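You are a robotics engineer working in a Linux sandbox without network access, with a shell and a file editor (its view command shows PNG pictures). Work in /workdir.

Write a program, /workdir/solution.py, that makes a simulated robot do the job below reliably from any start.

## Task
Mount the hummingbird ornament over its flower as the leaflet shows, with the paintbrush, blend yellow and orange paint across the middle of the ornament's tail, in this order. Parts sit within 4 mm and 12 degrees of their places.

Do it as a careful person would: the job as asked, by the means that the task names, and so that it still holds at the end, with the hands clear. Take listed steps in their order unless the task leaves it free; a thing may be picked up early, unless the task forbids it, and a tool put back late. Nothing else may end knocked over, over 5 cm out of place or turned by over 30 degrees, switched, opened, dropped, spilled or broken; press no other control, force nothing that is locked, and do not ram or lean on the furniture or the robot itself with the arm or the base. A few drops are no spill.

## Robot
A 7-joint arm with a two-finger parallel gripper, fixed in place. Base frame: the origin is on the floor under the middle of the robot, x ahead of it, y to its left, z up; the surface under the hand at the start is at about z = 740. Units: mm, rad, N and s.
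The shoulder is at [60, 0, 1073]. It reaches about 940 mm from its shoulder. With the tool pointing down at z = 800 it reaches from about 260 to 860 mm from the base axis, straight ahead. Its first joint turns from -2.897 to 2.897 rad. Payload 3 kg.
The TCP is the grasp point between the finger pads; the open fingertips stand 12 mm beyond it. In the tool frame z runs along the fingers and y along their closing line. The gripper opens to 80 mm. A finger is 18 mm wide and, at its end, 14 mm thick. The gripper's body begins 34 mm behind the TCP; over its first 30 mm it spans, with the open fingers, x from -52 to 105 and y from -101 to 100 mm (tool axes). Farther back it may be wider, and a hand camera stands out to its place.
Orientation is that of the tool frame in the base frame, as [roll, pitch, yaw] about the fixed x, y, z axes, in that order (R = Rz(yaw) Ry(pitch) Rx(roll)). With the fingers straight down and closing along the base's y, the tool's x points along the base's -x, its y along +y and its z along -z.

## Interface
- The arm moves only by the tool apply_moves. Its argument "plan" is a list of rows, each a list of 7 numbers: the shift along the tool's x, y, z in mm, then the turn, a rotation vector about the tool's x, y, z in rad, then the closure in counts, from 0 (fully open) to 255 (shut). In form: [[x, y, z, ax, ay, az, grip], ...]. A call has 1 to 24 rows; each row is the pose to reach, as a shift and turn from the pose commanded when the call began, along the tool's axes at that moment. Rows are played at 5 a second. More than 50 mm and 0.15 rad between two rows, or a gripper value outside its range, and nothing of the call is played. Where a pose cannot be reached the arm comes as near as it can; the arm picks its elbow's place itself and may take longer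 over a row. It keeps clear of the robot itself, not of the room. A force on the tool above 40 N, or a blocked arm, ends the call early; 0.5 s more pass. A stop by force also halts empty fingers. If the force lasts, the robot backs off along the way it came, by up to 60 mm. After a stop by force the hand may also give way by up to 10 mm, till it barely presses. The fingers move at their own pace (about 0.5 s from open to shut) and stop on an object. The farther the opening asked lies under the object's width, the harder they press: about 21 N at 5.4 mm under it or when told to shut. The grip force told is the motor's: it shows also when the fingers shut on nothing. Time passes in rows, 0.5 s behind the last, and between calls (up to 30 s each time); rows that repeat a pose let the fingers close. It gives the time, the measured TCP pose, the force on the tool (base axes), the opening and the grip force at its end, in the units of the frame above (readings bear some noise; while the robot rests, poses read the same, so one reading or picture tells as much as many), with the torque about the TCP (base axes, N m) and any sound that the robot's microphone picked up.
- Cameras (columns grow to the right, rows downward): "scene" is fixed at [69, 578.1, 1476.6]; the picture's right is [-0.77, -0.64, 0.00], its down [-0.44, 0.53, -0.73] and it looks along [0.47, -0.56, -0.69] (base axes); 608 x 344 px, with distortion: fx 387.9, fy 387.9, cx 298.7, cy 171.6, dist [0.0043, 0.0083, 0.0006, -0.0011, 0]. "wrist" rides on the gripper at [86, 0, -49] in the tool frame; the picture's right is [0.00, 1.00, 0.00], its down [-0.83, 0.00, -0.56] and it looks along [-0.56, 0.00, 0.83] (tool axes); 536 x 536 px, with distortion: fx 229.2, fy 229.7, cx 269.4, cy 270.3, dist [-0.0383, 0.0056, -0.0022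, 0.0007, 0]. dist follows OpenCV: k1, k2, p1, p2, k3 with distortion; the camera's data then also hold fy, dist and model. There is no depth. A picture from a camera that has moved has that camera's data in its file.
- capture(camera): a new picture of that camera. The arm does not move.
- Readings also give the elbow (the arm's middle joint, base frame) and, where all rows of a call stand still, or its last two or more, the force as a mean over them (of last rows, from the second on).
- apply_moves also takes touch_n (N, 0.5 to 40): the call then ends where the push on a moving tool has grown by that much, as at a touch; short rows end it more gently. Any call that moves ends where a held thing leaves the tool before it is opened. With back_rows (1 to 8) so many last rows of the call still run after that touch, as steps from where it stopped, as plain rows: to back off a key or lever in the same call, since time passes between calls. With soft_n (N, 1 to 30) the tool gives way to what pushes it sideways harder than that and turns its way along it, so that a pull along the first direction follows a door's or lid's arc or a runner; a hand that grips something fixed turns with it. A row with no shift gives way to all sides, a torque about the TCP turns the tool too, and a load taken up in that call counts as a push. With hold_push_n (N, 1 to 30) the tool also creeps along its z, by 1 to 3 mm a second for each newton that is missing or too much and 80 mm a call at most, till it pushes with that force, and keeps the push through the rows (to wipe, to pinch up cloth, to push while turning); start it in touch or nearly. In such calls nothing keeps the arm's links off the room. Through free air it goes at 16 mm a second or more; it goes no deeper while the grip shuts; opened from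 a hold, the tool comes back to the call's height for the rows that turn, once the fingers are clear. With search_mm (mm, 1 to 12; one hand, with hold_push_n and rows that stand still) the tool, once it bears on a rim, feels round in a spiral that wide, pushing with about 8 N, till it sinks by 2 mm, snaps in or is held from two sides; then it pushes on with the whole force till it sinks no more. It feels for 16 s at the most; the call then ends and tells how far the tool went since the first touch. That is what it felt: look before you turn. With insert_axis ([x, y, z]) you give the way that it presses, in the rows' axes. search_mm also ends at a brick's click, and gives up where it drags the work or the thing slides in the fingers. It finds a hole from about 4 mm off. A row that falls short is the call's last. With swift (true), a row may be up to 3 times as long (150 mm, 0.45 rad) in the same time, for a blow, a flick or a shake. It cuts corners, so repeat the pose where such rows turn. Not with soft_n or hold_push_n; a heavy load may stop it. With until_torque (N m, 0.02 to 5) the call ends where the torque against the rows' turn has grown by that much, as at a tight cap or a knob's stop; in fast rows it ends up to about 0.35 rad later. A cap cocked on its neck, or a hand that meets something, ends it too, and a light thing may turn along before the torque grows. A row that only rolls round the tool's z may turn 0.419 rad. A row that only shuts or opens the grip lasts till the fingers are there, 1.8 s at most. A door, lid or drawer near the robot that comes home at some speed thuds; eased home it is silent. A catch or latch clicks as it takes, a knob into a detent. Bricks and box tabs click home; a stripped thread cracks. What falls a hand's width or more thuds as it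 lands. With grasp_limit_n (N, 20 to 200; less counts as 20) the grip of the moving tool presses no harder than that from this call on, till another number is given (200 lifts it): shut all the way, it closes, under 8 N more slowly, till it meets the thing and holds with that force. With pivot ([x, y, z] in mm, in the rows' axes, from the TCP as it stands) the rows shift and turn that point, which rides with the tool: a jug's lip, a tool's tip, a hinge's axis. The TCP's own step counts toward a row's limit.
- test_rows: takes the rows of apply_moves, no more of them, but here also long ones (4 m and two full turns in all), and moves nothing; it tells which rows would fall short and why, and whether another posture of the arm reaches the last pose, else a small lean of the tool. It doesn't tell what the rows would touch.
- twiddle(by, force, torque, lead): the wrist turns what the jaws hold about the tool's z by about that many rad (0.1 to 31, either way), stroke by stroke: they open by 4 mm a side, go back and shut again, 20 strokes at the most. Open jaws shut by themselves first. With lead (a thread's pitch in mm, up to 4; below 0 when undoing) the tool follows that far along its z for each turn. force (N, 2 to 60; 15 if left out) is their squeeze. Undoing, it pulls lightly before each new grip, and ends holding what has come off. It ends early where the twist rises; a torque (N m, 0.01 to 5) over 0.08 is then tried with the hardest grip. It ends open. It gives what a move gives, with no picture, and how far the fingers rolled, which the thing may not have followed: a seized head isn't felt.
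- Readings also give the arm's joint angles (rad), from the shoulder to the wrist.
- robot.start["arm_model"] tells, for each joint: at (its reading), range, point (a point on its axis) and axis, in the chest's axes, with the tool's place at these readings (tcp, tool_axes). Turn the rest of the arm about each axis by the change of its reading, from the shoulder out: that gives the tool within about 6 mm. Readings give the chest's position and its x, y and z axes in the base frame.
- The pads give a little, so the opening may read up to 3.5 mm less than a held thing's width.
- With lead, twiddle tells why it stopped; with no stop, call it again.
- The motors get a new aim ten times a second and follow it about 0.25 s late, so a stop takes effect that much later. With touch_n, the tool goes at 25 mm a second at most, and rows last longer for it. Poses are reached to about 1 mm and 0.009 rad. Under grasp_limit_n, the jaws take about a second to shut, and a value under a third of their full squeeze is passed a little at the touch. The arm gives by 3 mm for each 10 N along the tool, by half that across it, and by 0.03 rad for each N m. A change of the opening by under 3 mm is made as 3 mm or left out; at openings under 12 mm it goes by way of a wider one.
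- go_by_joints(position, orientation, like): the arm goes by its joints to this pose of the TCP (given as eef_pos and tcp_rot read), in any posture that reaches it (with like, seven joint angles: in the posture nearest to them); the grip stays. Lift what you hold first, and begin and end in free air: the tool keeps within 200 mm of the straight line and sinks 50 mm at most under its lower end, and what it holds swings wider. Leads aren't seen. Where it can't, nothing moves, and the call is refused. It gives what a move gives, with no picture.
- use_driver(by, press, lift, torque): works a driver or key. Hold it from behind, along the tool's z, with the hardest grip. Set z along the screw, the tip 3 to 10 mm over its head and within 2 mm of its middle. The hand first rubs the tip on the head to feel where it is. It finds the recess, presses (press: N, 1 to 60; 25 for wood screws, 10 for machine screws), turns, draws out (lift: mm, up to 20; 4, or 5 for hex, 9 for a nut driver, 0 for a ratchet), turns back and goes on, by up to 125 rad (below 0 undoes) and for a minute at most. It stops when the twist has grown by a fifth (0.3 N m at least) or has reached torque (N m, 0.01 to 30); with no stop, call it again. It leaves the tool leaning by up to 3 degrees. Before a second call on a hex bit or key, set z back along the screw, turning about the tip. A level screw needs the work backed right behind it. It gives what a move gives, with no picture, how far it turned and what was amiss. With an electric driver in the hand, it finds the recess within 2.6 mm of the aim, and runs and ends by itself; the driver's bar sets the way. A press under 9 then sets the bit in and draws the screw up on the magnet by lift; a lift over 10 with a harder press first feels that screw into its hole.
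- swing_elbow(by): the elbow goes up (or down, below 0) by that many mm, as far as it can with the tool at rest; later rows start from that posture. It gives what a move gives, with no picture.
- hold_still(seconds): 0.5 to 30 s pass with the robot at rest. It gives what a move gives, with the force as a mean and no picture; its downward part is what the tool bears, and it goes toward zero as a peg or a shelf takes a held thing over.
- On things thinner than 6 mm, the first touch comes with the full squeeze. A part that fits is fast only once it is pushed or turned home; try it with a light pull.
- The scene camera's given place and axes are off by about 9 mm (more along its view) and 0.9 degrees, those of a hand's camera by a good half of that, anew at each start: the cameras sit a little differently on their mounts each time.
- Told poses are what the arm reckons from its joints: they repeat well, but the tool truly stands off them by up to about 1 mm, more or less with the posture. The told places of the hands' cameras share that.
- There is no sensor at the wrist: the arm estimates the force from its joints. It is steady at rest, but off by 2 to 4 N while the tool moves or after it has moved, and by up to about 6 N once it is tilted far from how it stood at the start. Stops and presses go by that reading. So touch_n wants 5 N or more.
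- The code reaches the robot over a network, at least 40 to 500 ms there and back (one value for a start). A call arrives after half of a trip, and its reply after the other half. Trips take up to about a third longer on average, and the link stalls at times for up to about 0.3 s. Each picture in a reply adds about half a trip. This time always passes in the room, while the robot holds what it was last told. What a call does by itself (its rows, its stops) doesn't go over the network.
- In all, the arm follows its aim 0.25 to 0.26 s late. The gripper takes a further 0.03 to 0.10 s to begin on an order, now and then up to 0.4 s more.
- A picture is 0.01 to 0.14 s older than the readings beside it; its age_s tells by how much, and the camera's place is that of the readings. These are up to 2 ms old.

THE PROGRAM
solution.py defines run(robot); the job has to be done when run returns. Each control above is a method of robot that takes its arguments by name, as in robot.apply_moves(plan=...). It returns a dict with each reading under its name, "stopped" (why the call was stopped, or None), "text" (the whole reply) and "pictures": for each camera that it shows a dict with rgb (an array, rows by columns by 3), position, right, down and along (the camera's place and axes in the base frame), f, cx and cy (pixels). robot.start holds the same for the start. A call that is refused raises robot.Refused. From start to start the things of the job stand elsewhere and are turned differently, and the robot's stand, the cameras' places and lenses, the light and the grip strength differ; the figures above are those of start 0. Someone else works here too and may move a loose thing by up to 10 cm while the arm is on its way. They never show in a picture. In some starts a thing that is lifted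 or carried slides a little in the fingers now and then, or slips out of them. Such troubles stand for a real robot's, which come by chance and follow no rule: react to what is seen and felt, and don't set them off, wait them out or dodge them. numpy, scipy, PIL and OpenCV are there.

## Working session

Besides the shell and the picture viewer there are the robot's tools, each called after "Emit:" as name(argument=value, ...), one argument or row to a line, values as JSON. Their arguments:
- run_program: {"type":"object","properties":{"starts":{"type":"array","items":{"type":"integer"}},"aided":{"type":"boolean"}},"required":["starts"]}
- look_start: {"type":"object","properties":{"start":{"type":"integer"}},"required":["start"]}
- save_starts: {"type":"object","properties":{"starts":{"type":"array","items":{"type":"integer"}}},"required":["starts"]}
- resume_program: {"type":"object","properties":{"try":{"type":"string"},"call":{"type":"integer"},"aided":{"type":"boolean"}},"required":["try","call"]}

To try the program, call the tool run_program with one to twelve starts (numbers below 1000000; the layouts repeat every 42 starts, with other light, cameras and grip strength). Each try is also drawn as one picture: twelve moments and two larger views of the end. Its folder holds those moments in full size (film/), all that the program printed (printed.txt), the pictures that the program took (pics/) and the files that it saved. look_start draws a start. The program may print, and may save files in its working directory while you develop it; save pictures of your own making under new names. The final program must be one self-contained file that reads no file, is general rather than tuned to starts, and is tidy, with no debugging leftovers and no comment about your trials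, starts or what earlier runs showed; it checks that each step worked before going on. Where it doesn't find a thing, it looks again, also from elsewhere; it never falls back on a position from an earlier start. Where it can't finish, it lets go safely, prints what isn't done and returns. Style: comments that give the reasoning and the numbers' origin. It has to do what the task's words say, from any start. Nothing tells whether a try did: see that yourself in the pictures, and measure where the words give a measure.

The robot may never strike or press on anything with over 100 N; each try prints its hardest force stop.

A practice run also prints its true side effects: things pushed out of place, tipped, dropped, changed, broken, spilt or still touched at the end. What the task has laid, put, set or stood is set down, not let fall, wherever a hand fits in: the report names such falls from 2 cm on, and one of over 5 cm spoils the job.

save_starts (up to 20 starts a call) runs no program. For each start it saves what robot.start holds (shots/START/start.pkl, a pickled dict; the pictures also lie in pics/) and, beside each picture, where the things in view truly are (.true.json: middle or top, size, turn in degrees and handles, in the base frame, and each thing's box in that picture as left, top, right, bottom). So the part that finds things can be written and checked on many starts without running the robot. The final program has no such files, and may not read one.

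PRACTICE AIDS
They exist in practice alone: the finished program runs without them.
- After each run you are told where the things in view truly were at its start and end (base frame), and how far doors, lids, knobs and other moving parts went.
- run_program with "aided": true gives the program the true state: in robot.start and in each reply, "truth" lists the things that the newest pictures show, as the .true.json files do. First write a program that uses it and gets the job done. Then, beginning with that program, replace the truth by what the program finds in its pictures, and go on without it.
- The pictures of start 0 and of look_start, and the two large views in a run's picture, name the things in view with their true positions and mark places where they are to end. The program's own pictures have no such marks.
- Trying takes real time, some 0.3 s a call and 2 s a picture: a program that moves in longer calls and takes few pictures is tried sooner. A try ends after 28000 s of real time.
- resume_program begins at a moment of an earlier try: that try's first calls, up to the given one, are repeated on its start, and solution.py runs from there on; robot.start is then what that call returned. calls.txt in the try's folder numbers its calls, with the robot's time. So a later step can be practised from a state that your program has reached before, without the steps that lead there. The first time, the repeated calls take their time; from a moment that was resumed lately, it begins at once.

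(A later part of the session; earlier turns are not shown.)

Emit:
run_program(
  starts=[1260,1265,1270,1275,1280,1285,1290,1295],
)

```text
start 1260: the program ran to its end; ended at 630 s after 274 calls; force stops 0; side effects: none; picture: runs/037_start1260/film.png
truly, at the start (base frame, mm): slate plinth middle [620.0, 14.0, 750.0], turned -92.0 degrees; oak post middle [649.0, 235.0, 789.0], turned -70.0 degrees; flower stem middle [666.0, 188.0, 778.0], turned -70.0 degrees; clay leaf middle [510.0, 130.0, 746.0], turned 104.0 degrees; clay leaf middle [369.0, 218.0, 746.0], turned -167.0 degrees; clay flower middle [505.0, 429.0, 755.0], turned 115.0 degrees; hummingbird ornament middle [388.0, 13.0, 758.0], turned 173.0 degrees; paintbrush middle [610.0, -210.0, 753.0], turned -146.0 degrees; drying block middle [640.0, 258.0, 749.0], turned -70.0 degrees
truly, at the end (base frame, mm): slate plinth middle [620.0, 14.0, 750.0], turned -92.0 degrees; oak post middle [626.0, 49.0, 789.0], turned -92.0 degrees; clay leaf middle [610.0, -37.0, 766.0], turned -92.0 degrees; clay leaf middle [590.0, -16.0, 778.0], turned 178.0 degrees; clay flower middle [611.0, -16.0, 815.0], turned 89.0 degrees; hummingbird ornament middle [627.0, 41.0, 849.0], turned -92.0 degrees; paintbrush middle [609.0, -210.0, 753.0], turned -147.0 degrees; paint dish middle [588.0, -166.0, 745.0], turned 4.0 degrees; leaflet middle [848.0, 136.0, 873.0], turned -93.0 degrees; drying block middle [640.0, 258.0, 749.0], turned -70.0 degrees; brush rest middle [570.0, -280.0, 750.0], turned 0.0 degrees
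Could not mount the lower leaf: the lower leaf is not where it was.
The ornament is mounted and its tail painted.

start 1265: the program ran to its end; ended at 1590 s after 734 calls; force stops 3, the hardest at 59 N; side effects: none; picture: runs/037_start1265/film.png
truly, at the start (base frame, mm): slate plinth middle [597.0, 56.0, 750.0], turned -97.0 degrees; oak post middle [640.0, 245.0, 789.0], turned -90.0 degrees; flower stem middle [640.0, 195.0, 778.0], turned -90.0 degrees; clay leaf middle [421.0, 189.0, 746.0], turned 45.0 degrees; clay leaf middle [504.0, 191.0, 746.0], turned 6.0 degrees; clay flower middle [471.0, -39.0, 755.0], turned 169.0 degrees; hummingbird ornament middle [662.0, 478.0, 758.0], turned 60.0 degrees; paintbrush middle [519.0, -195.0, 754.0], turned -155.0 degrees; paint dish middle [470.0, -161.0, 745.0], turned 14.0 degrees; brush rest middle [570.0, -280.0, 750.0], turned 0.0 degrees
truly, at the end (base frame, mm): slate plinth middle [598.0, 56.0, 750.0], turned -97.0 degrees; oak post middle [607.0, 90.0, 789.0], turned -97.0 degrees; clay leaf middle [565.0, 29.0, 779.0], turned 173.0 degrees; clay leaf middle [584.0, 6.0, 766.0], turned -98.0 degrees; clay flower middle [586.0, 26.0, 815.0], turned 173.0 degrees; hummingbird ornament middle [662.0, 478.0, 758.0], turned 60.0 degrees; paintbrush middle [519.0, -195.0, 754.0], turned -155.0 degrees; paint dish middle [470.0, -161.0, 745.0], turned 14.0 degrees; drying block middle [640.0, 270.0, 749.0], turned -90.0 degrees; leaflet middle [903.0, 61.0, 873.0], turned -90.0 degrees; brush rest middle [570.0, -280.0, 750.0], turned 0.0 degrees
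Could not mount the stem: the fingers met something on their way to the stem.
Could not mount the bird: the arm was stopped on its way.
Could not mount the bird: the bird is not to be found.
Could not mount the bird: the bird is not to be found.
Could not mount the bird: the bird is not to be found.
Could not mount the bird: the bird is not to be found.
Could not mount the bird: the arm was stopped on its way.
Could not mount the bird: the bird is not to be found.
Could not mount the bird: the arm was stopped on its way.
Could not mount the bird: the bird is not where it was.
Could not mount the bird: the bird is not to be found.
Not done: mount the bird; paint the tail yellow; paint the tail orange; check the ornament

start 1270: the program ran to its end; ended at 739 s after 289 calls; force stops 0; side effects: none; picture: runs/037_start1270/film.png
truly, at the start (base frame, mm): slate plinth middle [566.0, 85.0, 750.0], turned -10.0 degrees; oak post middle [647.0, 312.0, 789.0], turned -90.0 degrees; flower stem middle [647.0, 262.0, 778.0], turned -90.0 degrees; clay leaf middle [345.0, 418.0, 746.0], turned 86.0 degrees; clay leaf middle [497.0, 264.0, 746.0], turned 53.0 degrees; clay flower middle [623.0, 188.0, 755.0], turned -23.0 degrees; hummingbird ornament middle [545.0, 410.0, 758.0], turned 175.0 degrees; paintbrush middle [542.0, -71.0, 753.0], turned 48.0 degrees; drying block middle [647.0, 337.0, 749.0], turned -90.0 degrees
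truly, at the end (base frame, mm): slate plinth middle [566.0, 85.0, 750.0], turned -10.0 degrees; oak post middle [533.0, 96.0, 789.0], turned -100.0 degrees; clay leaf middle [591.0, 50.0, 778.0], turned -100.0 degrees; clay leaf middle [615.0, 68.0, 766.0], turned -10.0 degrees; clay flower middle [595.0, 71.0, 815.0], turned -10.0 degrees; hummingbird ornament middle [541.0, 96.0, 849.0], turned -10.0 degrees; paintbrush middle [542.0, -71.0, 753.0], turned 48.0 degrees; paint dish middle [514.0, -113.0, 745.0], turned 19.0 degrees; leaflet middle [844.0, 83.0, 873.0], turned -99.0 degrees; drying block middle [648.0, 338.0, 749.0], turned -90.0 degrees; brush rest middle [570.0, -230.0, 750.0], turned 0.0 degrees
The ornament is mounted and its tail painted.

start 1275: the program ran to its end; ended at 744 s after 296 calls; force stops 0; side effects: none; picture: runs/037_start1275/film.png
truly, at the start (base frame, mm): slate plinth middle [486.0, 106.0, 750.0], turned 170.0 degrees; oak post middle [560.0, 271.0, 789.0], turned -91.0 degrees; flower stem middle [559.0, 221.0, 778.0], turned -91.0 degrees; clay leaf middle [409.0, 271.0, 746.0], turned -65.0 degrees; clay leaf middle [688.0, 159.0, 746.0], turned -52.0 degrees; clay flower middle [427.0, 505.0, 755.0], turned 40.0 degrees; hummingbird ornament middle [612.0, 427.0, 758.0], turned -41.0 degrees; paintbrush middle [493.0, -34.0, 745.0], turned 46.0 degrees
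truly, at the end (base frame, mm): slate plinth middle [486.0, 106.0, 750.0], turned 170.0 degrees; oak post middle [519.0, 95.0, 789.0], turned -100.0 degrees; clay leaf middle [436.0, 123.0, 766.0], turned 170.0 degrees; clay leaf middle [461.0, 141.0, 778.0], turned 80.0 degrees; clay flower middle [457.0, 120.0, 815.0], turned -10.0 degrees; hummingbird ornament middle [511.0, 94.0, 849.0], turned 170.0 degrees; paintbrush middle [493.0, -34.0, 745.0], turned 62.0 degrees; paint dish middle [587.0, -42.0, 745.0], turned -8.0 degrees; drying block middle [559.0, 297.0, 749.0], turned -92.0 degrees; brush rest middle [570.0, -180.0, 750.0], turned 0.0 degrees
Could not mount the upper leaf: the upper leaf is not where it was.
The ornament is mounted and its tail painted.

start 1280: the program ran to its end; ended at 658 s after 278 calls; force stops 0; side effects: none; picture: runs/037_start1280/film.png
truly, at the start (base frame, mm): slate plinth middle [646.0, 113.0, 750.0], turned -174.0 degrees; oak post middle [697.0, 370.0, 789.0], turned -90.0 degrees; flower stem middle [697.0, 320.0, 778.0], turned -90.0 degrees; clay leaf middle [599.0, 555.0, 746.0], turned 43.0 degrees; clay leaf middle [503.0, 147.0, 746.0], turned -33.0 degrees; clay flower middle [680.0, 237.0, 755.0], turned -138.0 degrees; hummingbird ornament middle [498.0, 399.0, 758.0], turned -170.0 degrees; paintbrush middle [497.0, -221.0, 745.0], turned 113.0 degrees; drying block middle [697.0, 395.0, 749.0], turned -90.0 degrees
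truly, at the end (base frame, mm): slate plinth middle [646.0, 113.0, 750.0], turned -174.0 degrees; oak post middle [681.0, 112.0, 789.0], turned -84.0 degrees; clay leaf middle [612.0, 139.0, 778.0], turned 96.0 degrees; clay leaf middle [594.0, 115.0, 766.0], turned -174.0 degrees; clay flower middle [615.0, 118.0, 815.0], turned 96.0 degrees; hummingbird ornament middle [674.0, 109.0, 849.0], turned -174.0 degrees; paintbrush middle [498.0, -221.0, 745.0], turned 114.0 degrees; paint dish middle [720.0, -63.0, 745.0], turned 3.0 degrees; leaflet middle [909.0, 152.0, 873.0], turned -92.0 degrees; brush rest middle [620.0, -180.0, 750.0], turned 0.0 degrees; drying block middle [697.0, 395.0, 749.0], turned -90.0 degrees
The ornament is mounted and its tail painted.

start 1285: the program ran to its end; ended at 598 s after 260 calls; force stops 0; side effects: none; picture: runs/037_start1285/film.png
truly, at the start (base frame, mm): slate plinth middle [470.0, 67.0, 750.0], turned 174.0 degrees; oak post middle [595.0, 327.0, 789.0], turned -86.0 degrees; flower stem middle [599.0, 277.0, 778.0], turned -86.0 degrees; clay leaf middle [420.0, 214.0, 746.0], turned -141.0 degrees; clay leaf middle [679.0, 285.0, 746.0], turned 67.0 degrees; clay flower middle [597.0, 186.0, 755.0], turned -26.0 degrees; hummingbird ornament middle [449.0, 392.0, 758.0], turned 37.0 degrees; paintbrush middle [409.0, -192.0, 745.0], turned 122.0 degrees; paint dish middle [520.0, -107.0, 745.0], turned 10.0 degrees; drying block middle [594.0, 352.0, 749.0], turned -86.0 degrees
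truly, at the end (base frame, mm): slate plinth middle [470.0, 67.0, 750.0], turned 174.0 degrees; oak post middle [503.0, 58.0, 789.0], turned -96.0 degrees; clay leaf middle [419.0, 80.0, 766.0], turned 175.0 degrees; clay leaf middle [442.0, 99.0, 778.0], turned 84.0 degrees; clay flower middle [440.0, 79.0, 815.0], turned -6.0 degrees; hummingbird ornament middle [496.0, 57.0, 849.0], turned 174.0 degrees; paintbrush middle [410.0, -192.0, 745.0], turned 121.0 degrees; paint dish middle [517.0, -102.0, 744.0], turned 9.0 degrees; brush rest middle [570.0, -230.0, 750.0], turned 0.0 degrees
The ornament is mounted and its tail painted.

start 1290: the program ran to its end; ended at 672 s after 305 calls; force stops 0; side effects: none; picture: runs/037_start1290/film.png
truly, at the start (base frame, mm): slate plinth middle [642.0, 135.0, 750.0], turned -5.0 degrees; oak post middle [634.0, 304.0, 789.0], turned -101.0 degrees; flower stem middle [624.0, 255.0, 778.0], turned -101.0 degrees; clay leaf middle [469.0, 427.0, 746.0], turned -55.0 degrees; clay leaf middle [509.0, 182.0, 746.0], turned -23.0 degrees; clay flower middle [401.0, 275.0, 755.0], turned 86.0 degrees; hummingbird ornament middle [797.0, 398.0, 758.0], turned 14.0 degrees; paintbrush middle [661.0, 18.0, 748.0], turned 17.0 degrees; drying block middle [639.0, 329.0, 749.0], turned -101.0 degrees
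truly, at the end (base frame, mm): slate plinth middle [642.0, 135.0, 750.0], turned -5.0 degrees; oak post middle [608.0, 143.0, 789.0], turned -95.0 degrees; clay leaf middle [671.0, 103.0, 778.0], turned -95.0 degrees; clay leaf middle [694.0, 123.0, 766.0], turned -5.0 degrees; clay flower middle [672.0, 124.0, 815.0], turned -4.0 degrees; hummingbird ornament middle [616.0, 145.0, 849.0], turned -4.0 degrees; paintbrush middle [667.0, 0.0, 749.0], turned 17.0 degrees; paint dish middle [576.0, -54.0, 745.0], turned -24.0 degrees; drying block middle [639.0, 329.0, 749.0], turned -101.0 degrees; leaflet middle [908.0, 61.0, 873.0], turned -94.0 degrees; brush rest middle [620.0, -180.0, 750.0], turned 0.0 degrees
Could not mount the upper leaf: the upper leaf did not come up.
The ornament is mounted and its tail painted.

start 1295: the program ran to its end; ended at 765 s after 340 calls; force stops 0; side effects: none; picture: runs/037_start1295/film.png
truly, at the start (base frame, mm): slate plinth middle [624.0, -6.0, 750.0], turned -105.0 degrees; oak post middle [677.0, 201.0, 789.0], turned -64.0 degrees; flower stem middle [699.0, 156.0, 778.0], turned -64.0 degrees; clay leaf middle [496.0, 359.0, 746.0], turned 132.0 degrees; clay leaf middle [530.0, 139.0, 746.0], turned 16.0 degrees; clay flower middle [487.0, -144.0, 755.0], turned 84.0 degrees; hummingbird ornament middle [432.0, 8.0, 758.0], turned -93.0 degrees; paintbrush middle [533.0, -255.0, 745.0], turned -15.0 degrees; paint dish middle [601.0, -197.0, 745.0], turned 5.0 degrees; brush rest middle [570.0, -330.0, 750.0], turned 0.0 degrees
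truly, at the end (base frame, mm): slate plinth middle [624.0, -6.0, 750.0], turned -105.0 degrees; oak post middle [638.0, 26.0, 789.0], turned 74.0 degrees; clay leaf middle [588.0, -28.0, 778.0], turned 165.0 degrees; clay leaf middle [603.0, -54.0, 766.0], turned -105.0 degrees; clay flower middle [608.0, -34.0, 815.0], turned 75.0 degrees; hummingbird ornament middle [638.0, 18.0, 849.0], turned -106.0 degrees; paintbrush middle [530.0, -254.0, 745.0], turned -16.0 degrees; paint dish middle [596.0, -194.0, 745.0], turned 5.0 degrees; leaflet middle [862.0, -21.0, 873.0], turned -93.0 degrees; drying block middle [666.0, 224.0, 749.0], turned -64.0 degrees; brush rest middle [570.0, -330.0, 750.0], turned 0.0 degrees
The ornament is mounted and its tail painted.
```

```bash
cd /workdir && ls runs/037_start1265 && cat runs/037_start1265/printed.txt && grep -n -i -E "stop|refus|short" runs/037_start1265/calls.txt | head -40; wc -l runs/037_start1265/calls.txt; ls runs/037_start1265/pics | wc -l
```

```text
calls.txt
film
film.png
pics
printed.txt
solution.py
Could not mount the stem: the fingers met something on their way to the stem.
Could not mount the bird: the arm was stopped on its way.
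Could not mount the bird: the bird is not to be found.
Could not mount the bird: the bird is not to be found.
Could not mount the bird: the bird is not to be found.
Could not mount the bird: the bird is not to be found.
Could not mount the bird: the arm was stopped on its way.
Could not mount the bird: the bird is not to be found.
Could not mount the bird: the arm was stopped on its way.
Could not mount the bird: the bird is not where it was.
Could not mount the bird: the bird is not to be found.
Not done: mount the bird; paint the tail yellow; paint the tail orange; check the ornament
734 runs/037_start1265/calls.txt
666
```

View /workdir/runs/037_start1265/film.png

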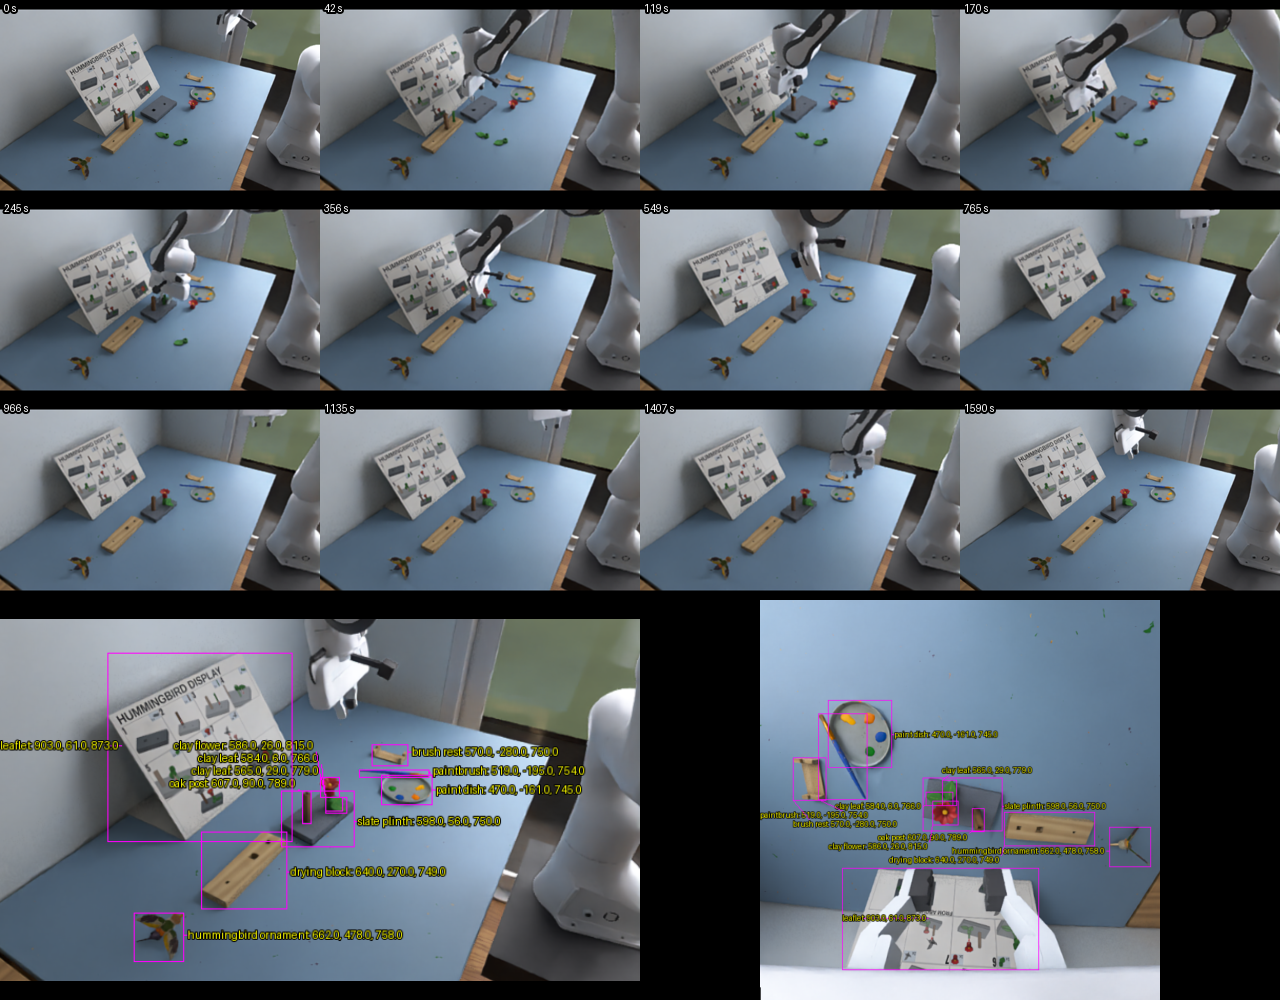

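```bash
cd /workdir && cat src/70_scene.py
```

```text
# ---------------------------------------------------------------------------------------------
# Where things are
# ---------------------------------------------------------------------------------------------

# In the order in which they are looked for: what is found no longer misleads the later ones.
SHAPES = {"leaflet": LEAFLET, "plinth": PLINTH, "block": BLOCK, "post": POST, "stem": STEM,
          "dish": DISH, "rest": REST, "brush": BRUSH, "flower": FLOWER, "lower leaf": LEAF,
          "upper leaf": LEAF, "bird": BIRD}
ALWAYS_FLAT = ("leaflet", "plinth", "block", "dish", "rest")
GOOD = 0.62         # quality: a true pose scores 0.7 to 1, a false one under 0.55


def upright(T):
    return T[2, 2] > math.cos(6 * DEG)


class Scene:
    def __init__(self, fixed_camera):
        self.poses = {}
        self.mounted = []       # the parts that ride on the plinth
        self.table = None
        self.fixtures = balls((*fixed_camera, 70))

    def known(self, *but):
        return [(SHAPES[name], T) for name, T in self.poses.items() if name not in but]

    def cloud(self, *but):
        return np.vstack([self.fixtures] + [apply(T, shape.cloud) for shape, T in self.known(*but)])

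    def middle(self, name):
        return apply(self.poses[name], SHAPES[name].middle)

    def note(self, name, T):
        if name == "brush":
            # It is round, so the roll about its length is chosen with its y level.
            T = rolled(T, np.cross(Z, T[:3, 0]))
            T[2, 3] = max(T[2, 3], TABLE + 4.4)     # a fit may put it lower than it can lie
        if name == "plinth" and self.mounted:
            # With its holes filled it looks the same both ways round; nobody turns it that far.
            if T[:3, 0] @ self.poses[name][:3, 0] < 0:
                T = T @ turn(math.pi * Z)
            for part in self.mounted:
                self.poses[part] = T @ inverse(self.poses[name]) @ self.poses[part]
        self.poses[name] = T

    def on_table(self, points, margin=10):
        return (points[:, :2] @ self.table.equations[:, :2].T + self.table.equations[:, 2]).max(1) < -margin

    def ground(self, place):
        """The height of what a thing at this place would lie on."""
        tops = [T[2, 3] + SHAPES[name].corners[:, 2].max() for name, T in self.poses.items()
                if name in ("plinth", "block")
                and (np.abs(apply(inverse(T), place))[:2] < SHAPES[name].corners.max(0)[:2]).all()]
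        return max(tops, default=TABLE)

    def seek(self, name, views, centre=SHOULDER, reach=1150):
        """Searches the views for a thing within reach of a centre; returns pose and quality."""
        shape, evidence = SHAPES[name], Evidence(views, self.known(name))
        height = TABLE + (60 if name == "leaflet" else min(shape.middle[2], 15) + 3)
        places = blobs(evidence, shape, centre, reach, height, self.on_table, 6 if name == "leaflet" else 4)
        # Height and tilt only show in several views of a calibrated camera.
        solid = len(views) > 1 and views[0].mount.calibrated
        if name == "brush":
            # It lies on the table, or up to 9 mm higher and 7 degrees askew on dish or rest.
            found = search(evidence, shape, places, shift(z=TABLE + 9), FLAT + 0.3 * solid * (FREE - FLAT))
            if solid and found[1] < 0.75:       # once it has fallen, it may lean on anything
                return max(found, search(evidence, shape, places, shift(z=TABLE + 20)), key=by_quality)
            return found
        found = [search(evidence, shape, places, self.poses.get(name, shift(z=TABLE)), FLAT)]
        places = [place + (self.ground(place) - TABLE) * Z for place in places[:2]]
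        if solid and name not in ALWAYS_FLAT:
            found += [search(evidence, shape, [place], shift(z=place[2] - height) @ rest, FLAT)
                      for place in places for rest in rests_of(shape)]
        T, quality = max(found, key=by_quality)
        # The bird rests on whichever tips meet the table, and a fallen part may lean on something.
        if (name == "bird" and len(views) > 1) or (solid and name not in ALWAYS_FLAT and quality < 0.82):
            other, other_quality = search(evidence, shape, places)
            if other_quality > quality + 0.04:
                T, quality = other, other_quality
        # It may even have been caught by the parts on the plinth.
        if solid and name not in ALWAYS_FLAT and quality < 0.75 and self.mounted:
            places = [place for z in TABLE + np.array([45, 75, 105])
                      for place in blobs(evidence, shape, self.middle("plinth"), 100, z, self.on_table, 1)]
            other, other_quality = search(evidence, shape, places)
            if other_quality > quality + 0.04:
                T, quality = other, other_quality
        return T, quality

    def chart(self, views):
        """Finds all things in the overview pictures, well enough to keep clear of them."""
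        self.table = table_outline(Evidence(views))
        self.poses = {}
        for name in SHAPES:
            if name in self.poses:
                continue
            T, quality = self.seek(name, views)
            # Until the camera is calibrated, the edges of several views do not quite meet.
            if quality > GOOD - 0.15:
                self.note(name, T)
                if name == "block":
                    self.stock_block(Evidence(views))

    def stock_block(self, evidence):
        """The block is the same both ways round, but for the post and the stem in it."""
        slots = {"post": POST_IN_BLOCK, "stem": STEM_IN_BLOCK}
        ways = [self.poses["block"] @ turn(angle * Z) for angle in (0, math.pi)]
        T = max(ways, key=lambda T: sum(evidence.agreement(SHAPES[n], T @ slots[n]) for n in slots))
        self.poses["block"] = T
        for name, slot in slots.items():
            if evidence.agreement(SHAPES[name], T @ slot) > 0.15:
                self.poses[name] = T @ slot

    def add_wall(self):
        """Takes the table's edge behind the leaflet for a wall."""
        back = self.poses["leaflet"][:3, 1]
        corners = cv2.boxPoints(cv2.minAreaRect(self.table.points[self.table.vertices].astype(np.float32)))
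        k = np.argmax((corners + np.roll(corners, -1, 0)) @ back[:2])
        edge = np.linspace(corners[k], corners[(k + 1) % 4], 70)
        wall = [np.c_[edge, np.full(len(edge), z)] for z in np.arange(TABLE, 1300, 25)]
        self.fixtures = np.vstack([self.fixtures] + wall)

    def watch(self, view, hiding=()):
        """Follows things that someone has moved: those that this view shows to be gone."""
        evidence = Evidence([view])
        for name, T in list(self.poses.items()):
            shape = SHAPES[name]
            points = apply(T, shape.patches[0][1])
            if name in self.mounted + ["leaflet"] or np.linalg.norm(points[0] - view.camera[:3, 3]) > 450:
                continue
            visible = in_sight(view, points, self.known(name) + list(hiding))
            if visible.mean() > 0.6 and evidence.at(shape.colour, points[visible]).mean() < 0.5:
                found, quality = self.seek(name, [view], self.middle(name), 130)
                # One view tells no height, so a small shift is better left to a closer look.
                if quality > GOOD + 0.1 and math.dist(apply(found, shape.middle), self.middle(name)) > 18:
                    self.note(name, found)
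```

```bash
cd /workdir && sed -n 1,12p runs/037_start1265/calls.txt | cut -c1-260; echo ...; ls runs/037_start1265/pics | head -8; cat src/60_arm.py
```

```text
1 2.8 s apply_moves
2 3.0 s capture
3 5.2 s apply_moves
4 5.3 s capture
5 8.1 s apply_moves
6 8.4 s capture
7 10.8 s apply_moves
8 10.9 s capture
9 16.6 s apply_moves
10 18.6 s apply_moves
11 18.8 s capture
12 21.6 s apply_moves
...
000_scene.json
000_scene.png
000_wrist.json
000_wrist.png
002_wrist.json
002_wrist.png
005_wrist.json
005_wrist.png


# ---------------------------------------------------------------------------------------------
# The arm
# ---------------------------------------------------------------------------------------------

class Arm:
    """Moves are given as poses in the base frame and sent as rows from the measured pose."""

    def __init__(self, robot):
        self.robot = robot
        self.reading = robot.start
        self.closure = 0
        self.mount_samples = []
        self.mount = Mount(inverse(self.pose) @ told_camera(robot.start["pictures"]["wrist"]))

    @property
    def pose(self):
        return pose(self.reading["eef_pos"], Rotation.from_euler("xyz", self.reading["tcp_rot"]).as_matrix())

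    @property
    def gap(self):
        return float(self.reading["finger_gap"])

    @property
    def force(self):
        return np.array(self.reading["contact_force"], float)

    def play(self, poses, origin=None, **options):
        """Plays the poses, one a row. False if a touch, a force or the arm's reach ended it.

        origin is the present pose where a picture has told it better than the readings do."""
        for first in range(0, len(poses), 24):
            here = inverse(self.pose if origin is None else origin if first == 0 else poses[first - 1])
            rows = [[*map(float, (here @ T)[:3, 3]), *map(float, rotvec(here @ T)), self.closure]
                    for T in poses[first:first + 24]]
            self.reading = self.robot.apply_moves(plan=rows, **options)
            if self.reading["stopped"] or "out of reach" in self.reading["text"]:
                return False
        return True

    def slide(self, goal, step=20.0, origin=None, **options):
        return self.play(line(self.pose if origin is None else origin, goal, step), origin, **options)

    def set_gap(self, gap, **options):
        self.closure = int(round(255 * (1 - min(max(gap, 0), 80) / 80)))
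        self.play([self.pose], **options)

    def wait(self):
        self.reading = self.robot.hold_still(seconds=1.0)

    def go(self, goal, room):
        route = find_route(self.pose, goal, room)
        if route is None:
            raise Setback("no free way for the arm")
        if not self.play(route):
            raise Setback("the arm was stopped on its way")
        self.keep_elbow_up(room)

    def keep_elbow_up(self, room):
        """The arm's own choice of elbow drifts; bring it back to the posture planned with."""
        found = posture(self.pose)
        if found is not None and math.dist(found[1], self.reading["elbow"]) > 70 and room(self.pose) > 15:
            try:
                self.reading = self.robot.go_by_joints(
                    position=self.reading["eef_pos"], orientation=self.reading["tcp_rot"],
                    like=found[0].tolist())
            except self.robot.Refused:
                pass

    def look(self):
        picture = self.robot.capture(camera="wrist")["pictures"]["wrist"]
        if not self.mount.calibrated:
            # eef_pos is noisy by some tenths of a mm, so the told mount is averaged.
            self.mount_samples.append(inverse(self.pose) @ told_camera(picture))
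            samples = np.array(self.mount_samples)
            self.mount.told = pose(samples[:, :3, 3].mean(0),
                                   Rotation.from_matrix(samples[:, :3, :3]).mean().as_matrix())
        return View(picture, self.mount, self.gap)

    def aimed_at(self, target, distance, azimuth, tilt):
        """The tool pose whose camera sees the target along a line tilted towards the azimuth."""
        T = turn(azimuth * Z) @ turn((math.acos(self.mount.told[2, 2]) - tilt) * Y) @ DOWN
        T[:3, 3] = np.asarray(target) - apply(T @ self.mount.told, (0, 0, distance))
        return T
```

```bash
cd /workdir && cat src/75_job.py
```

```text
# ---------------------------------------------------------------------------------------------
# Looking for things
# ---------------------------------------------------------------------------------------------

class Finder:
    def __init__(self, robot):
        self.arm = Arm(robot)
        fixed = told_camera(robot.start["pictures"]["scene"])
        self.scene = Scene(fixed[:3, 3])
        # The hand may start beside the table, but the fixed camera is aimed at the work.
        self.work_azimuth = heading(apply(fixed, (TABLE - fixed[2, 3]) / fixed[2, 2] * Z) - SHOULDER)
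        self.survey_offsets = itertools.cycle(np.array([0, 10, -5, 5, -10]) * DEG)
        self.held = self.grasp = self.grip = None       # grip: the held thing's pose in the tool frame
        self.lost_at = {}
        self.failed_reaches = []    # tool poses from which the last takings came to nothing
        self.searches, self.moves = collections.Counter(), collections.Counter()

    def room(self):
        points, gap = self.scene.cloud(), self.arm.gap
        load = (SHAPES[self.held], self.grip) if self.held else None
        return lambda T: clearance(T, gap, points, load)

    def go(self, T):
        self.arm.go(T, self.room())

    def load(self, view):
        return [(SHAPES[self.held], view.tool @ self.grip)] if self.held else []

    def look(self):
        view = self.arm.look()
        if view.mount.calibrated:
            self.scene.watch(view, self.load(view))
        return view

    def look_aside(self, view):
        """Blanks the held thing out of a view that is to be searched for others."""
        for shape, T in self.load(view):
            view.unhidden()[cv2.dilate(view.silhouette(shape.pieces, T), np.ones((9, 9), np.uint8)) > 0] = 0
        return view

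    def look_at(self, target, distance=170, tilt=10, side=0, drawback=lambda eye: 0.0):
        """A picture from as near to the given distance and angles (degrees) as the arm gets.
        drawback gives a further cost for the camera's place."""
        outward, options = heading(target - SHOULDER), []
        for a, t, extra in itertools.product(range(-180, 180, 15), range(0, 80, 10), (0, 40, 90, 160)):
            T = self.arm.aimed_at(target, distance + extra, outward + a * DEG, t * DEG)
            options.append((abs(wrap((a - side) * DEG)) + abs(t - tilt) / 40 + extra / 80 + strain(T)
                            + drawback((T @ self.arm.mount.told)[:3, 3]), T))
        room = self.room()
        for _, T in sorted(options, key=by_cost):
            if strain(T) < 10 and room(T) > 22 and find_route(self.arm.pose, T, room):
                self.go(T)
                return self.look_aside(self.look())
        raise Setback("no place to look from")

    def overview(self):
        """Pictures of the whole table from high above all things, each time from other places."""
        offset = next(self.survey_offsets)
        azimuth = self.work_azimuth + offset
        first = apply(shift(SHOULDER[0], 0, TABLE) @ turn(azimuth * Z), 470 * X)
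        self.go(self.arm.aimed_at(first, 480, azimuth, 10 * DEG))
        views, visited = [self.look_aside(self.arm.look())], [first]
        while True:
            targets = [target for target in survey_targets(Evidence(views), offset)
                       if np.linalg.norm(visited - target[0], axis=1).min() > 60]
            if not targets:
                return views
            place, azimuth, tilt = min(targets, key=lambda t: np.linalg.norm(t[0] - visited[-1]))
            visited.append(place)
            T = self.arm.aimed_at(place, 420, azimuth, tilt)
            if self.room()(T) > 30:
                self.go(T)
                views.append(self.look_aside(self.arm.look()))

    def get_bearings(self):
        """Charts the table, calibrates the hand camera on the plinth, and charts it again."""
        scene, views = self.scene, self.overview()
        scene.chart(views)
        for name in ("leaflet", "plinth"):
            if name not in scene.poses:
                raise Setback(f"the {name} is not to be seen")
        scene.add_wall()
        close = [self.look_at(scene.middle("plinth") + 10 * Z, *angles) for angles in [
            (220, 20, -60), (150, 10, -90), (150, 45, 0), (150, 10, 90), (160, 40, 60)]]
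        T = scene.poses["plinth"]
        wide = [view for view in views
                if sample(view.unhidden(), view.project(apply(T, PLINTH.corners))).min() > 0.9]
        error, T, support = calibrate(wide + close, PLINTH, T)
        if support < 0.7:
            raise Setback("the hand camera could not be calibrated")
        self.arm.mount.error, self.arm.mount.calibrated = error, True
        leaflet = scene.poses["leaflet"]
        scene.chart(views + close)
        scene.poses.setdefault("leaflet", leaflet)
        scene.note("plinth", T)

    def find(self, name):
        """Gets a thing's pose from close pictures: at its last place, then all over the table."""
        near = self.scene.middle(name) if name in self.scene.poses else self.lost_at.pop(name, None)
        for _ in range(3):
            if near is not None and self.find_near(name, near):
                return
            T, quality = self.scene.seek(name, self.overview())
            near = apply(T, SHAPES[name].middle) if quality > GOOD - 0.15 else None
        raise Setback(f"the {name} is not to be found")

    def find_near(self, name, near):
        """Height and tilt have to be triangulated, so up to three pictures are taken from well
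        apart. A repeated search looks from other sides."""
        scene, shape, views, length = self.scene, SHAPES[name], [], np.zeros(3)
        offset = (0, 25, -25, 50, -50)[self.searches[name] % 5]
        self.searches[name] += 1

        def too_close(eye):
            """From 1 where the eye adds nothing, to 0 where it adds 35 degrees of parallax."""
            sights = np.array([view.camera[:3, 3] for view in views] + [eye]) - near
            sights -= np.outer(sights @ length, length)
            return max(0.0, 1 - max(angle_between(sights[-1], sight) for sight in sights) / (35 * DEG))

        for tilt, side in [(15, 0), (40, 60), (40, -60)]:
            views.append(self.look_at(near, 175, tilt, side + offset, lambda eye: 5 * too_close(eye)))
            T, quality = self.refit(name, views)
            # A leaf on its back looks much like one the right way up, so both are tried.
            if quality < 0.8 or shape is LEAF:
                T, quality = max((T, quality), scene.seek(name, views, near, 200), key=by_quality)
            if quality > GOOD:
                near = apply(T, shape.middle)
                length = T[:3, 0] * (shape is BRUSH)    # a step along the brush shows nothing new
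                measured = name in ALWAYS_FLAT or too_close(views[-1].camera[:3, 3]) < 0.3
                if len(views) == 3 or (quality > 0.8 and measured):
                    scene.note(name, T)
                    if shape is POST:
                        self.orient_post(views)
                    return True
        return False

    def orient_post(self, views):
        """The post's outline is the same both ways round. So one of its ends is looked at: the
        socket in its top is darker than the wood round it by a factor of 1.8 or more."""
        T = self.scene.poses["post"]
        unseen = unit(T[:3, 3] - SHOULDER) - Z      # an end that faces this way is the harder to see
        ends = sorted([T, T @ end_over_end(POST_LENGTH)], key=lambda E: E[:3, 2] @ unseen)
        for k in range(5):
            for view, (E, other) in itertools.product(views, (ends, ends[::-1])):
                inside = apply(E, border(1.5, 1.5, POST_LENGTH))
                around = apply(E, border(4.8, 4.8, POST_LENGTH))
                if (unit(view.camera[:3, 3] - inside[0]) @ E[:3, 2] > 0.55
                        and in_sight(view, inside, self.scene.known("post")).all()):
                    hole, wood = (sample(chroma(view)[2].copy(), view.project(p)) for p in (inside, around))
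                    has_socket = np.median(wood) - np.percentile(hole, 20) > math.log(1.4)
                    self.scene.poses["post"] = E if has_socket else other
                    return
            E = ends[k % 2]
            side = wrap(heading(-E[:3, 2]) - heading(E[:3, 3] - SHOULDER)) / DEG
            tilt = min(angle_between(E[:3, 2], Z) / DEG, 55 + 5 * k)
            views = [self.look_at(apply(E, POST_LENGTH * Z), 150, tilt, side)]
        raise Setback("the ends of the post cannot be seen")

    def refit(self, name, views):
        """Refines a known pose; one view cannot tell height and tilt, so it leaves them. So do
        several if the thing stands upright, unless they show that it is otherwise."""
        T = self.scene.poses.get(name)
        if T is None:
            return None, 0.0
        evidence = Evidence(views, self.scene.known(name))
        slid = settle(evidence, SHAPES[name], T, FLAT, views)
        if len(views) == 1 or name in ALWAYS_FLAT:
            return slid
        free = settle(evidence, SHAPES[name], T, FREE, views)
        stands = name not in ("bird", "brush") and upright(T) and slid[1] > free[1] - 0.04
        return slid if stands else free


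# ---------------------------------------------------------------------------------------------
# Taking and putting down. A use is a function that gives the cost of a grasp for the step that
# follows the taking; inf where that grasp will not do.
# ---------------------------------------------------------------------------------------------

class Handler(Finder):
    def fetch(self, name, use):
        """Takes a thing in a way that suits the use. Where it lies so that no such grasp is to be
        had, it is first put down nearer, or nearer to upright."""
        for _ in range(5):
            self.find(name)
            options = self.grasp_options(name)
            best, choice = 10, None
            for cost, grasp in options:
                if cost < best and (total := cost + use(grasp)) < best:
                    best, choice = total, grasp
            if choice is not None:
                return self.take(name, choice)
            if options:
                self.move(name, options, use)
            else:
                self.make_room(name)
        raise Setback(f"the {name} cannot be held as it has to be")

    def grasp_options(self, name, *ignored):
        """The grasps that can be had of a thing as it lies, (cost, grasp), the cheapest first."""
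        T, shape, points = self.scene.poses[name], SHAPES[name], self.scene.cloud(name, *ignored)
        options = [(grasp.cost + pose_cost(T @ entry(grasp), grasp, points), grasp)
                   for grasp in grasps_of(shape) + makeshift_grasps_of(shape)]
        return sorted(((cost + self.distrust(T @ entry(grasp)), grasp)
                       for cost, grasp in options if cost < math.inf), key=by_cost)

    def distrust(self, T):
        """A cost for reaching in much as before, where that has failed."""
        gaps = [difference(T, failed) for failed in self.failed_reaches]
        return 0.4 * sum(distance < 10 and angle < 20 * DEG for distance, angle in gaps)

    def move(self, name, options, use):
        grasp, T = self.plan_resting(name, options, use)
        self.take(name, grasp)
        self.put_down(T)

    def make_room(self, name):
        """Moves away another of the loose parts, if that is what keeps the hand from a thing."""
        for other in SEATS:
            loose = other in self.scene.poses and other not in self.scene.mounted
            if loose and other != name and self.grasp_options(name, other):
                self.find(other)
                return self.move(other, self.grasp_options(other), lambda grasp: 0.0)
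        raise Setback(f"the hand cannot get at the {name}")

    def free_places(self, name, count=3):
        """Clear places on the table where the arm is nimble, the nearest to the plinth first."""
        scene = self.scene
        places = grid(range(-700, 701, 25), range(-700, 701, 25), TABLE)
        radius = np.linalg.norm((places - SHOULDER)[:, :2], axis=1)
        keep = (np.abs(radius - 520) < 140) & scene.on_table(places, 110) & (np.abs(np.arctan2(
            places[:, 1], places[:, 0])) < 110 * DEG)
        places, radius = places[keep], radius[keep]
        room = KDTree(scene.cloud(name)[:, :2]).query(places[:, :2])[0] - SHAPES[name].radius
        costs = (np.linalg.norm(places - scene.poses["plinth"][:3, 3], axis=1) / 5 + np.abs(radius - 520) / 3
                 - np.minimum(room, 110) + 1000 * (room < 20))
        chosen = []
        for _ in range(count):
            chosen.append(places[costs.argmin()])
            costs[np.linalg.norm(places - chosen[-1], axis=1) < 100] = math.inf
        return chosen

    def plan_resting(self, name, options, use):
        """Picks one of the options (cost, grasp), and a pose on the table to put the thing in.
        Best is one from which it can be taken for the use; else it should end nearer upright."""
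        shape, points, places = SHAPES[name], self.scene.cloud(name), self.free_places(name)
        useful = ([grasp for grasp in grasps_of(shape) if grasp.cost < 1 and use(grasp) < 10]
                  or [grasp for grasp in grasps_of(shape) if grasp.cost >= 1 and use(grasp) < 10])
        # Only upright does a thing surely stay as it is put; the flower may rest on any petal.
        plans, insistence = [], 1 + 5 * (self.moves[name] + (shape is FLOWER))
        self.moves[name] += 1
        for stance in stances_of(shape):
            holds = list(itertools.islice((option for option in options
                                           if fits_over_table(stance.pose @ option[1].tool, option[1])), 12))
            if holds:
                onward = [grasp for grasp in useful if fits_over_table(stance.rest @ grasp.tool, grasp)]
                lean = 1 - stance.rest[2, 2]
                cost = 0.3 * stance.fall + (min(insistence * lean, 5.5) if onward else 6 + 10 * lean)
                foreseen = onward[::1 + len(onward) // 12] if stance.fall < 0.1 else []
                plans.append((cost, stance.pose, holds, foreseen))
        best, choice = math.inf, None
        for least, start, holds, onward in sorted(plans, key=by_cost):
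            for place, yaw in itertools.product(places, YAWS[::3]):
                if least + holds[0][0] + 0.8 >= best:
                    break
                T = shift(*place[:2]) @ yaw @ start
                cost, grasp = min(((least + cost + pose_cost(T @ grasp.tool, grasp, points), grasp)
                                   for cost, grasp in holds), key=by_cost)
                if onward and cost < best:
                    cost += min([5] + [pose_cost(T @ other.tool, other, points) for other in onward])
                if cost < best:
                    best, choice = cost, (grasp, T)
        if choice is None:
            raise Setback(f"no way to move the {name}")
        return choice

    def take(self, name, grasp):
        self.close_on(name, grasp)
        self.lift(20)

    def close_on(self, name, grasp):
        arm, scene = self.arm, self.scene
        planned = scene.poses[name]
        self.failed_reaches.append(planned @ entry(grasp))
        arm.set_gap(grasp.opening)
        self.go(planned @ entry(grasp) @ shift(z=-APPROACH))
        view = self.look()
        T, quality = self.refit(name, [view])
        distance, angle = difference(T, planned)
        if quality < GOOD - 0.1 or distance > 8 or angle > 12 * DEG:
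            raise Setback(f"the {name} is not where it was")
        scene.note(name, T)
        goal = scene.poses[name] @ entry(grasp)
        way = through(view.tool, [(goal @ shift(z=-30), 8), (goal @ shift(z=-4), 3), (goal, 1)])
        arm.play(way, view.tool, touch_n=8)
        if difference(arm.pose, goal)[0] > 3:
            arm.slide(arm.pose @ shift(z=-30))
            raise Setback(f"the fingers met something on their way to the {name}")
        # Closing centres the part between the pads and lines it up with them; the rest of the
        # arm's error stays in the grip.
        error = inverse(goal) @ arm.look().tool
        arm.set_gap(0, grasp_limit_n=GRIP_FORCE)
        self.grip = inverse(grasp.tool @ shift(error[0, 3], 0, error[2, 3]) @ turn(rotvec(error)[1] * Y))
        self.held, self.grasp = name, grasp
        del scene.poses[name]
        if not max(grasp.width - 5, EMPTY) < arm.gap < grasp.width + 3.5:
            self.let_go()
            raise Setback(f"the fingers did not close on the {name}")
        self.failed_reaches.clear()

    def lift(self, guided):
        """Straight up: slowly over the length that a seat may guide it, then till it is clear."""
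        start, room = self.arm.pose, self.room()
        top = next((h for h in range(guided + 20, 100, 10) if room(shift(z=h) @ start) > 10), guided + 20)
        if not self.arm.play(through(start, [(shift(z=guided) @ start, 3), (shift(z=top) @ start, 8)])):
            raise Setback(f"the {self.held} did not come up")

    def check_grip(self, view):
        """Sees how the held thing sits in the fingers now."""
        if self.arm.gap < EMPTY:
            raise Setback(f"the {self.held} has slipped out")
        kind = {"brush": HeldBrush, "post": HeldRod, "stem": HeldRod}.get(self.held, HeldPart)
        grip, quality = kind(view, SHAPES[self.held], self.grip, self.scene.known()).fit()
        if quality < kind.least_quality:
            raise Regrip(f"the {self.held} is not as it should be in the fingers")
        self.grip = grip

    def put_down(self, T):
        """Lowers the held thing into a pose till it touches, and lets go."""
        arm = self.arm
        self.go(shift(z=30) @ T @ inverse(self.grip))
        view = self.look()
        try:
            self.check_grip(view)
        except Regrip:
            pass        # however it sits, the touch ends the way down
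        goal = T @ inverse(self.grip)
        if height_of(HAND_BOXES, goal) < 2:
            goal = shift(z=-30) @ view.tool
        # The way ends 3 mm low, or where the fingertips would meet the table.
        low = shift(z=-min(3.0, height_of(finger_boxes(self.grasp.opening), goal) - 0.5)) @ goal
        arm.play(through(view.tool, [(shift(z=12) @ low, 4), (low, 1)]), view.tool, touch_n=5.5)
        self.let_go()

    def lay_aside(self, use):
        name = self.held
        self.put_down(self.plan_resting(name, [(0.0, self.present_grasp())], use)[1])

    def present_grasp(self):
        return self.grasp._replace(tool=inverse(self.grip))

    def let_go(self):
        """Opens the fingers and draws the hand back along them."""
        arm = self.arm
        self.scene.note(self.held, arm.pose @ self.grip)
        self.held = None
        arm.set_gap(self.grasp.opening)
        start = arm.pose
        arm.play(through(start, [(start @ shift(z=-20), 4), (start @ shift(z=-APPROACH), 9)]), touch_n=12)

    def take_stock(self):
        """After a setback: if the fingers are empty, the thing lies somewhere below them."""
        self.arm.wait()
        if self.held and self.arm.gap < EMPTY:
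            self.lost_at[self.held] = np.r_[(self.arm.pose @ self.grip)[:2, 3], TABLE]
            self.held = None
        room, here = self.room(), self.arm.pose
        if room(here) < 18:     # routes need that much; the better way out is up or back along the fingers
            self.arm.slide(max([raised(here, 25), here @ shift(z=-25)], key=room), 4, touch_n=10)
```

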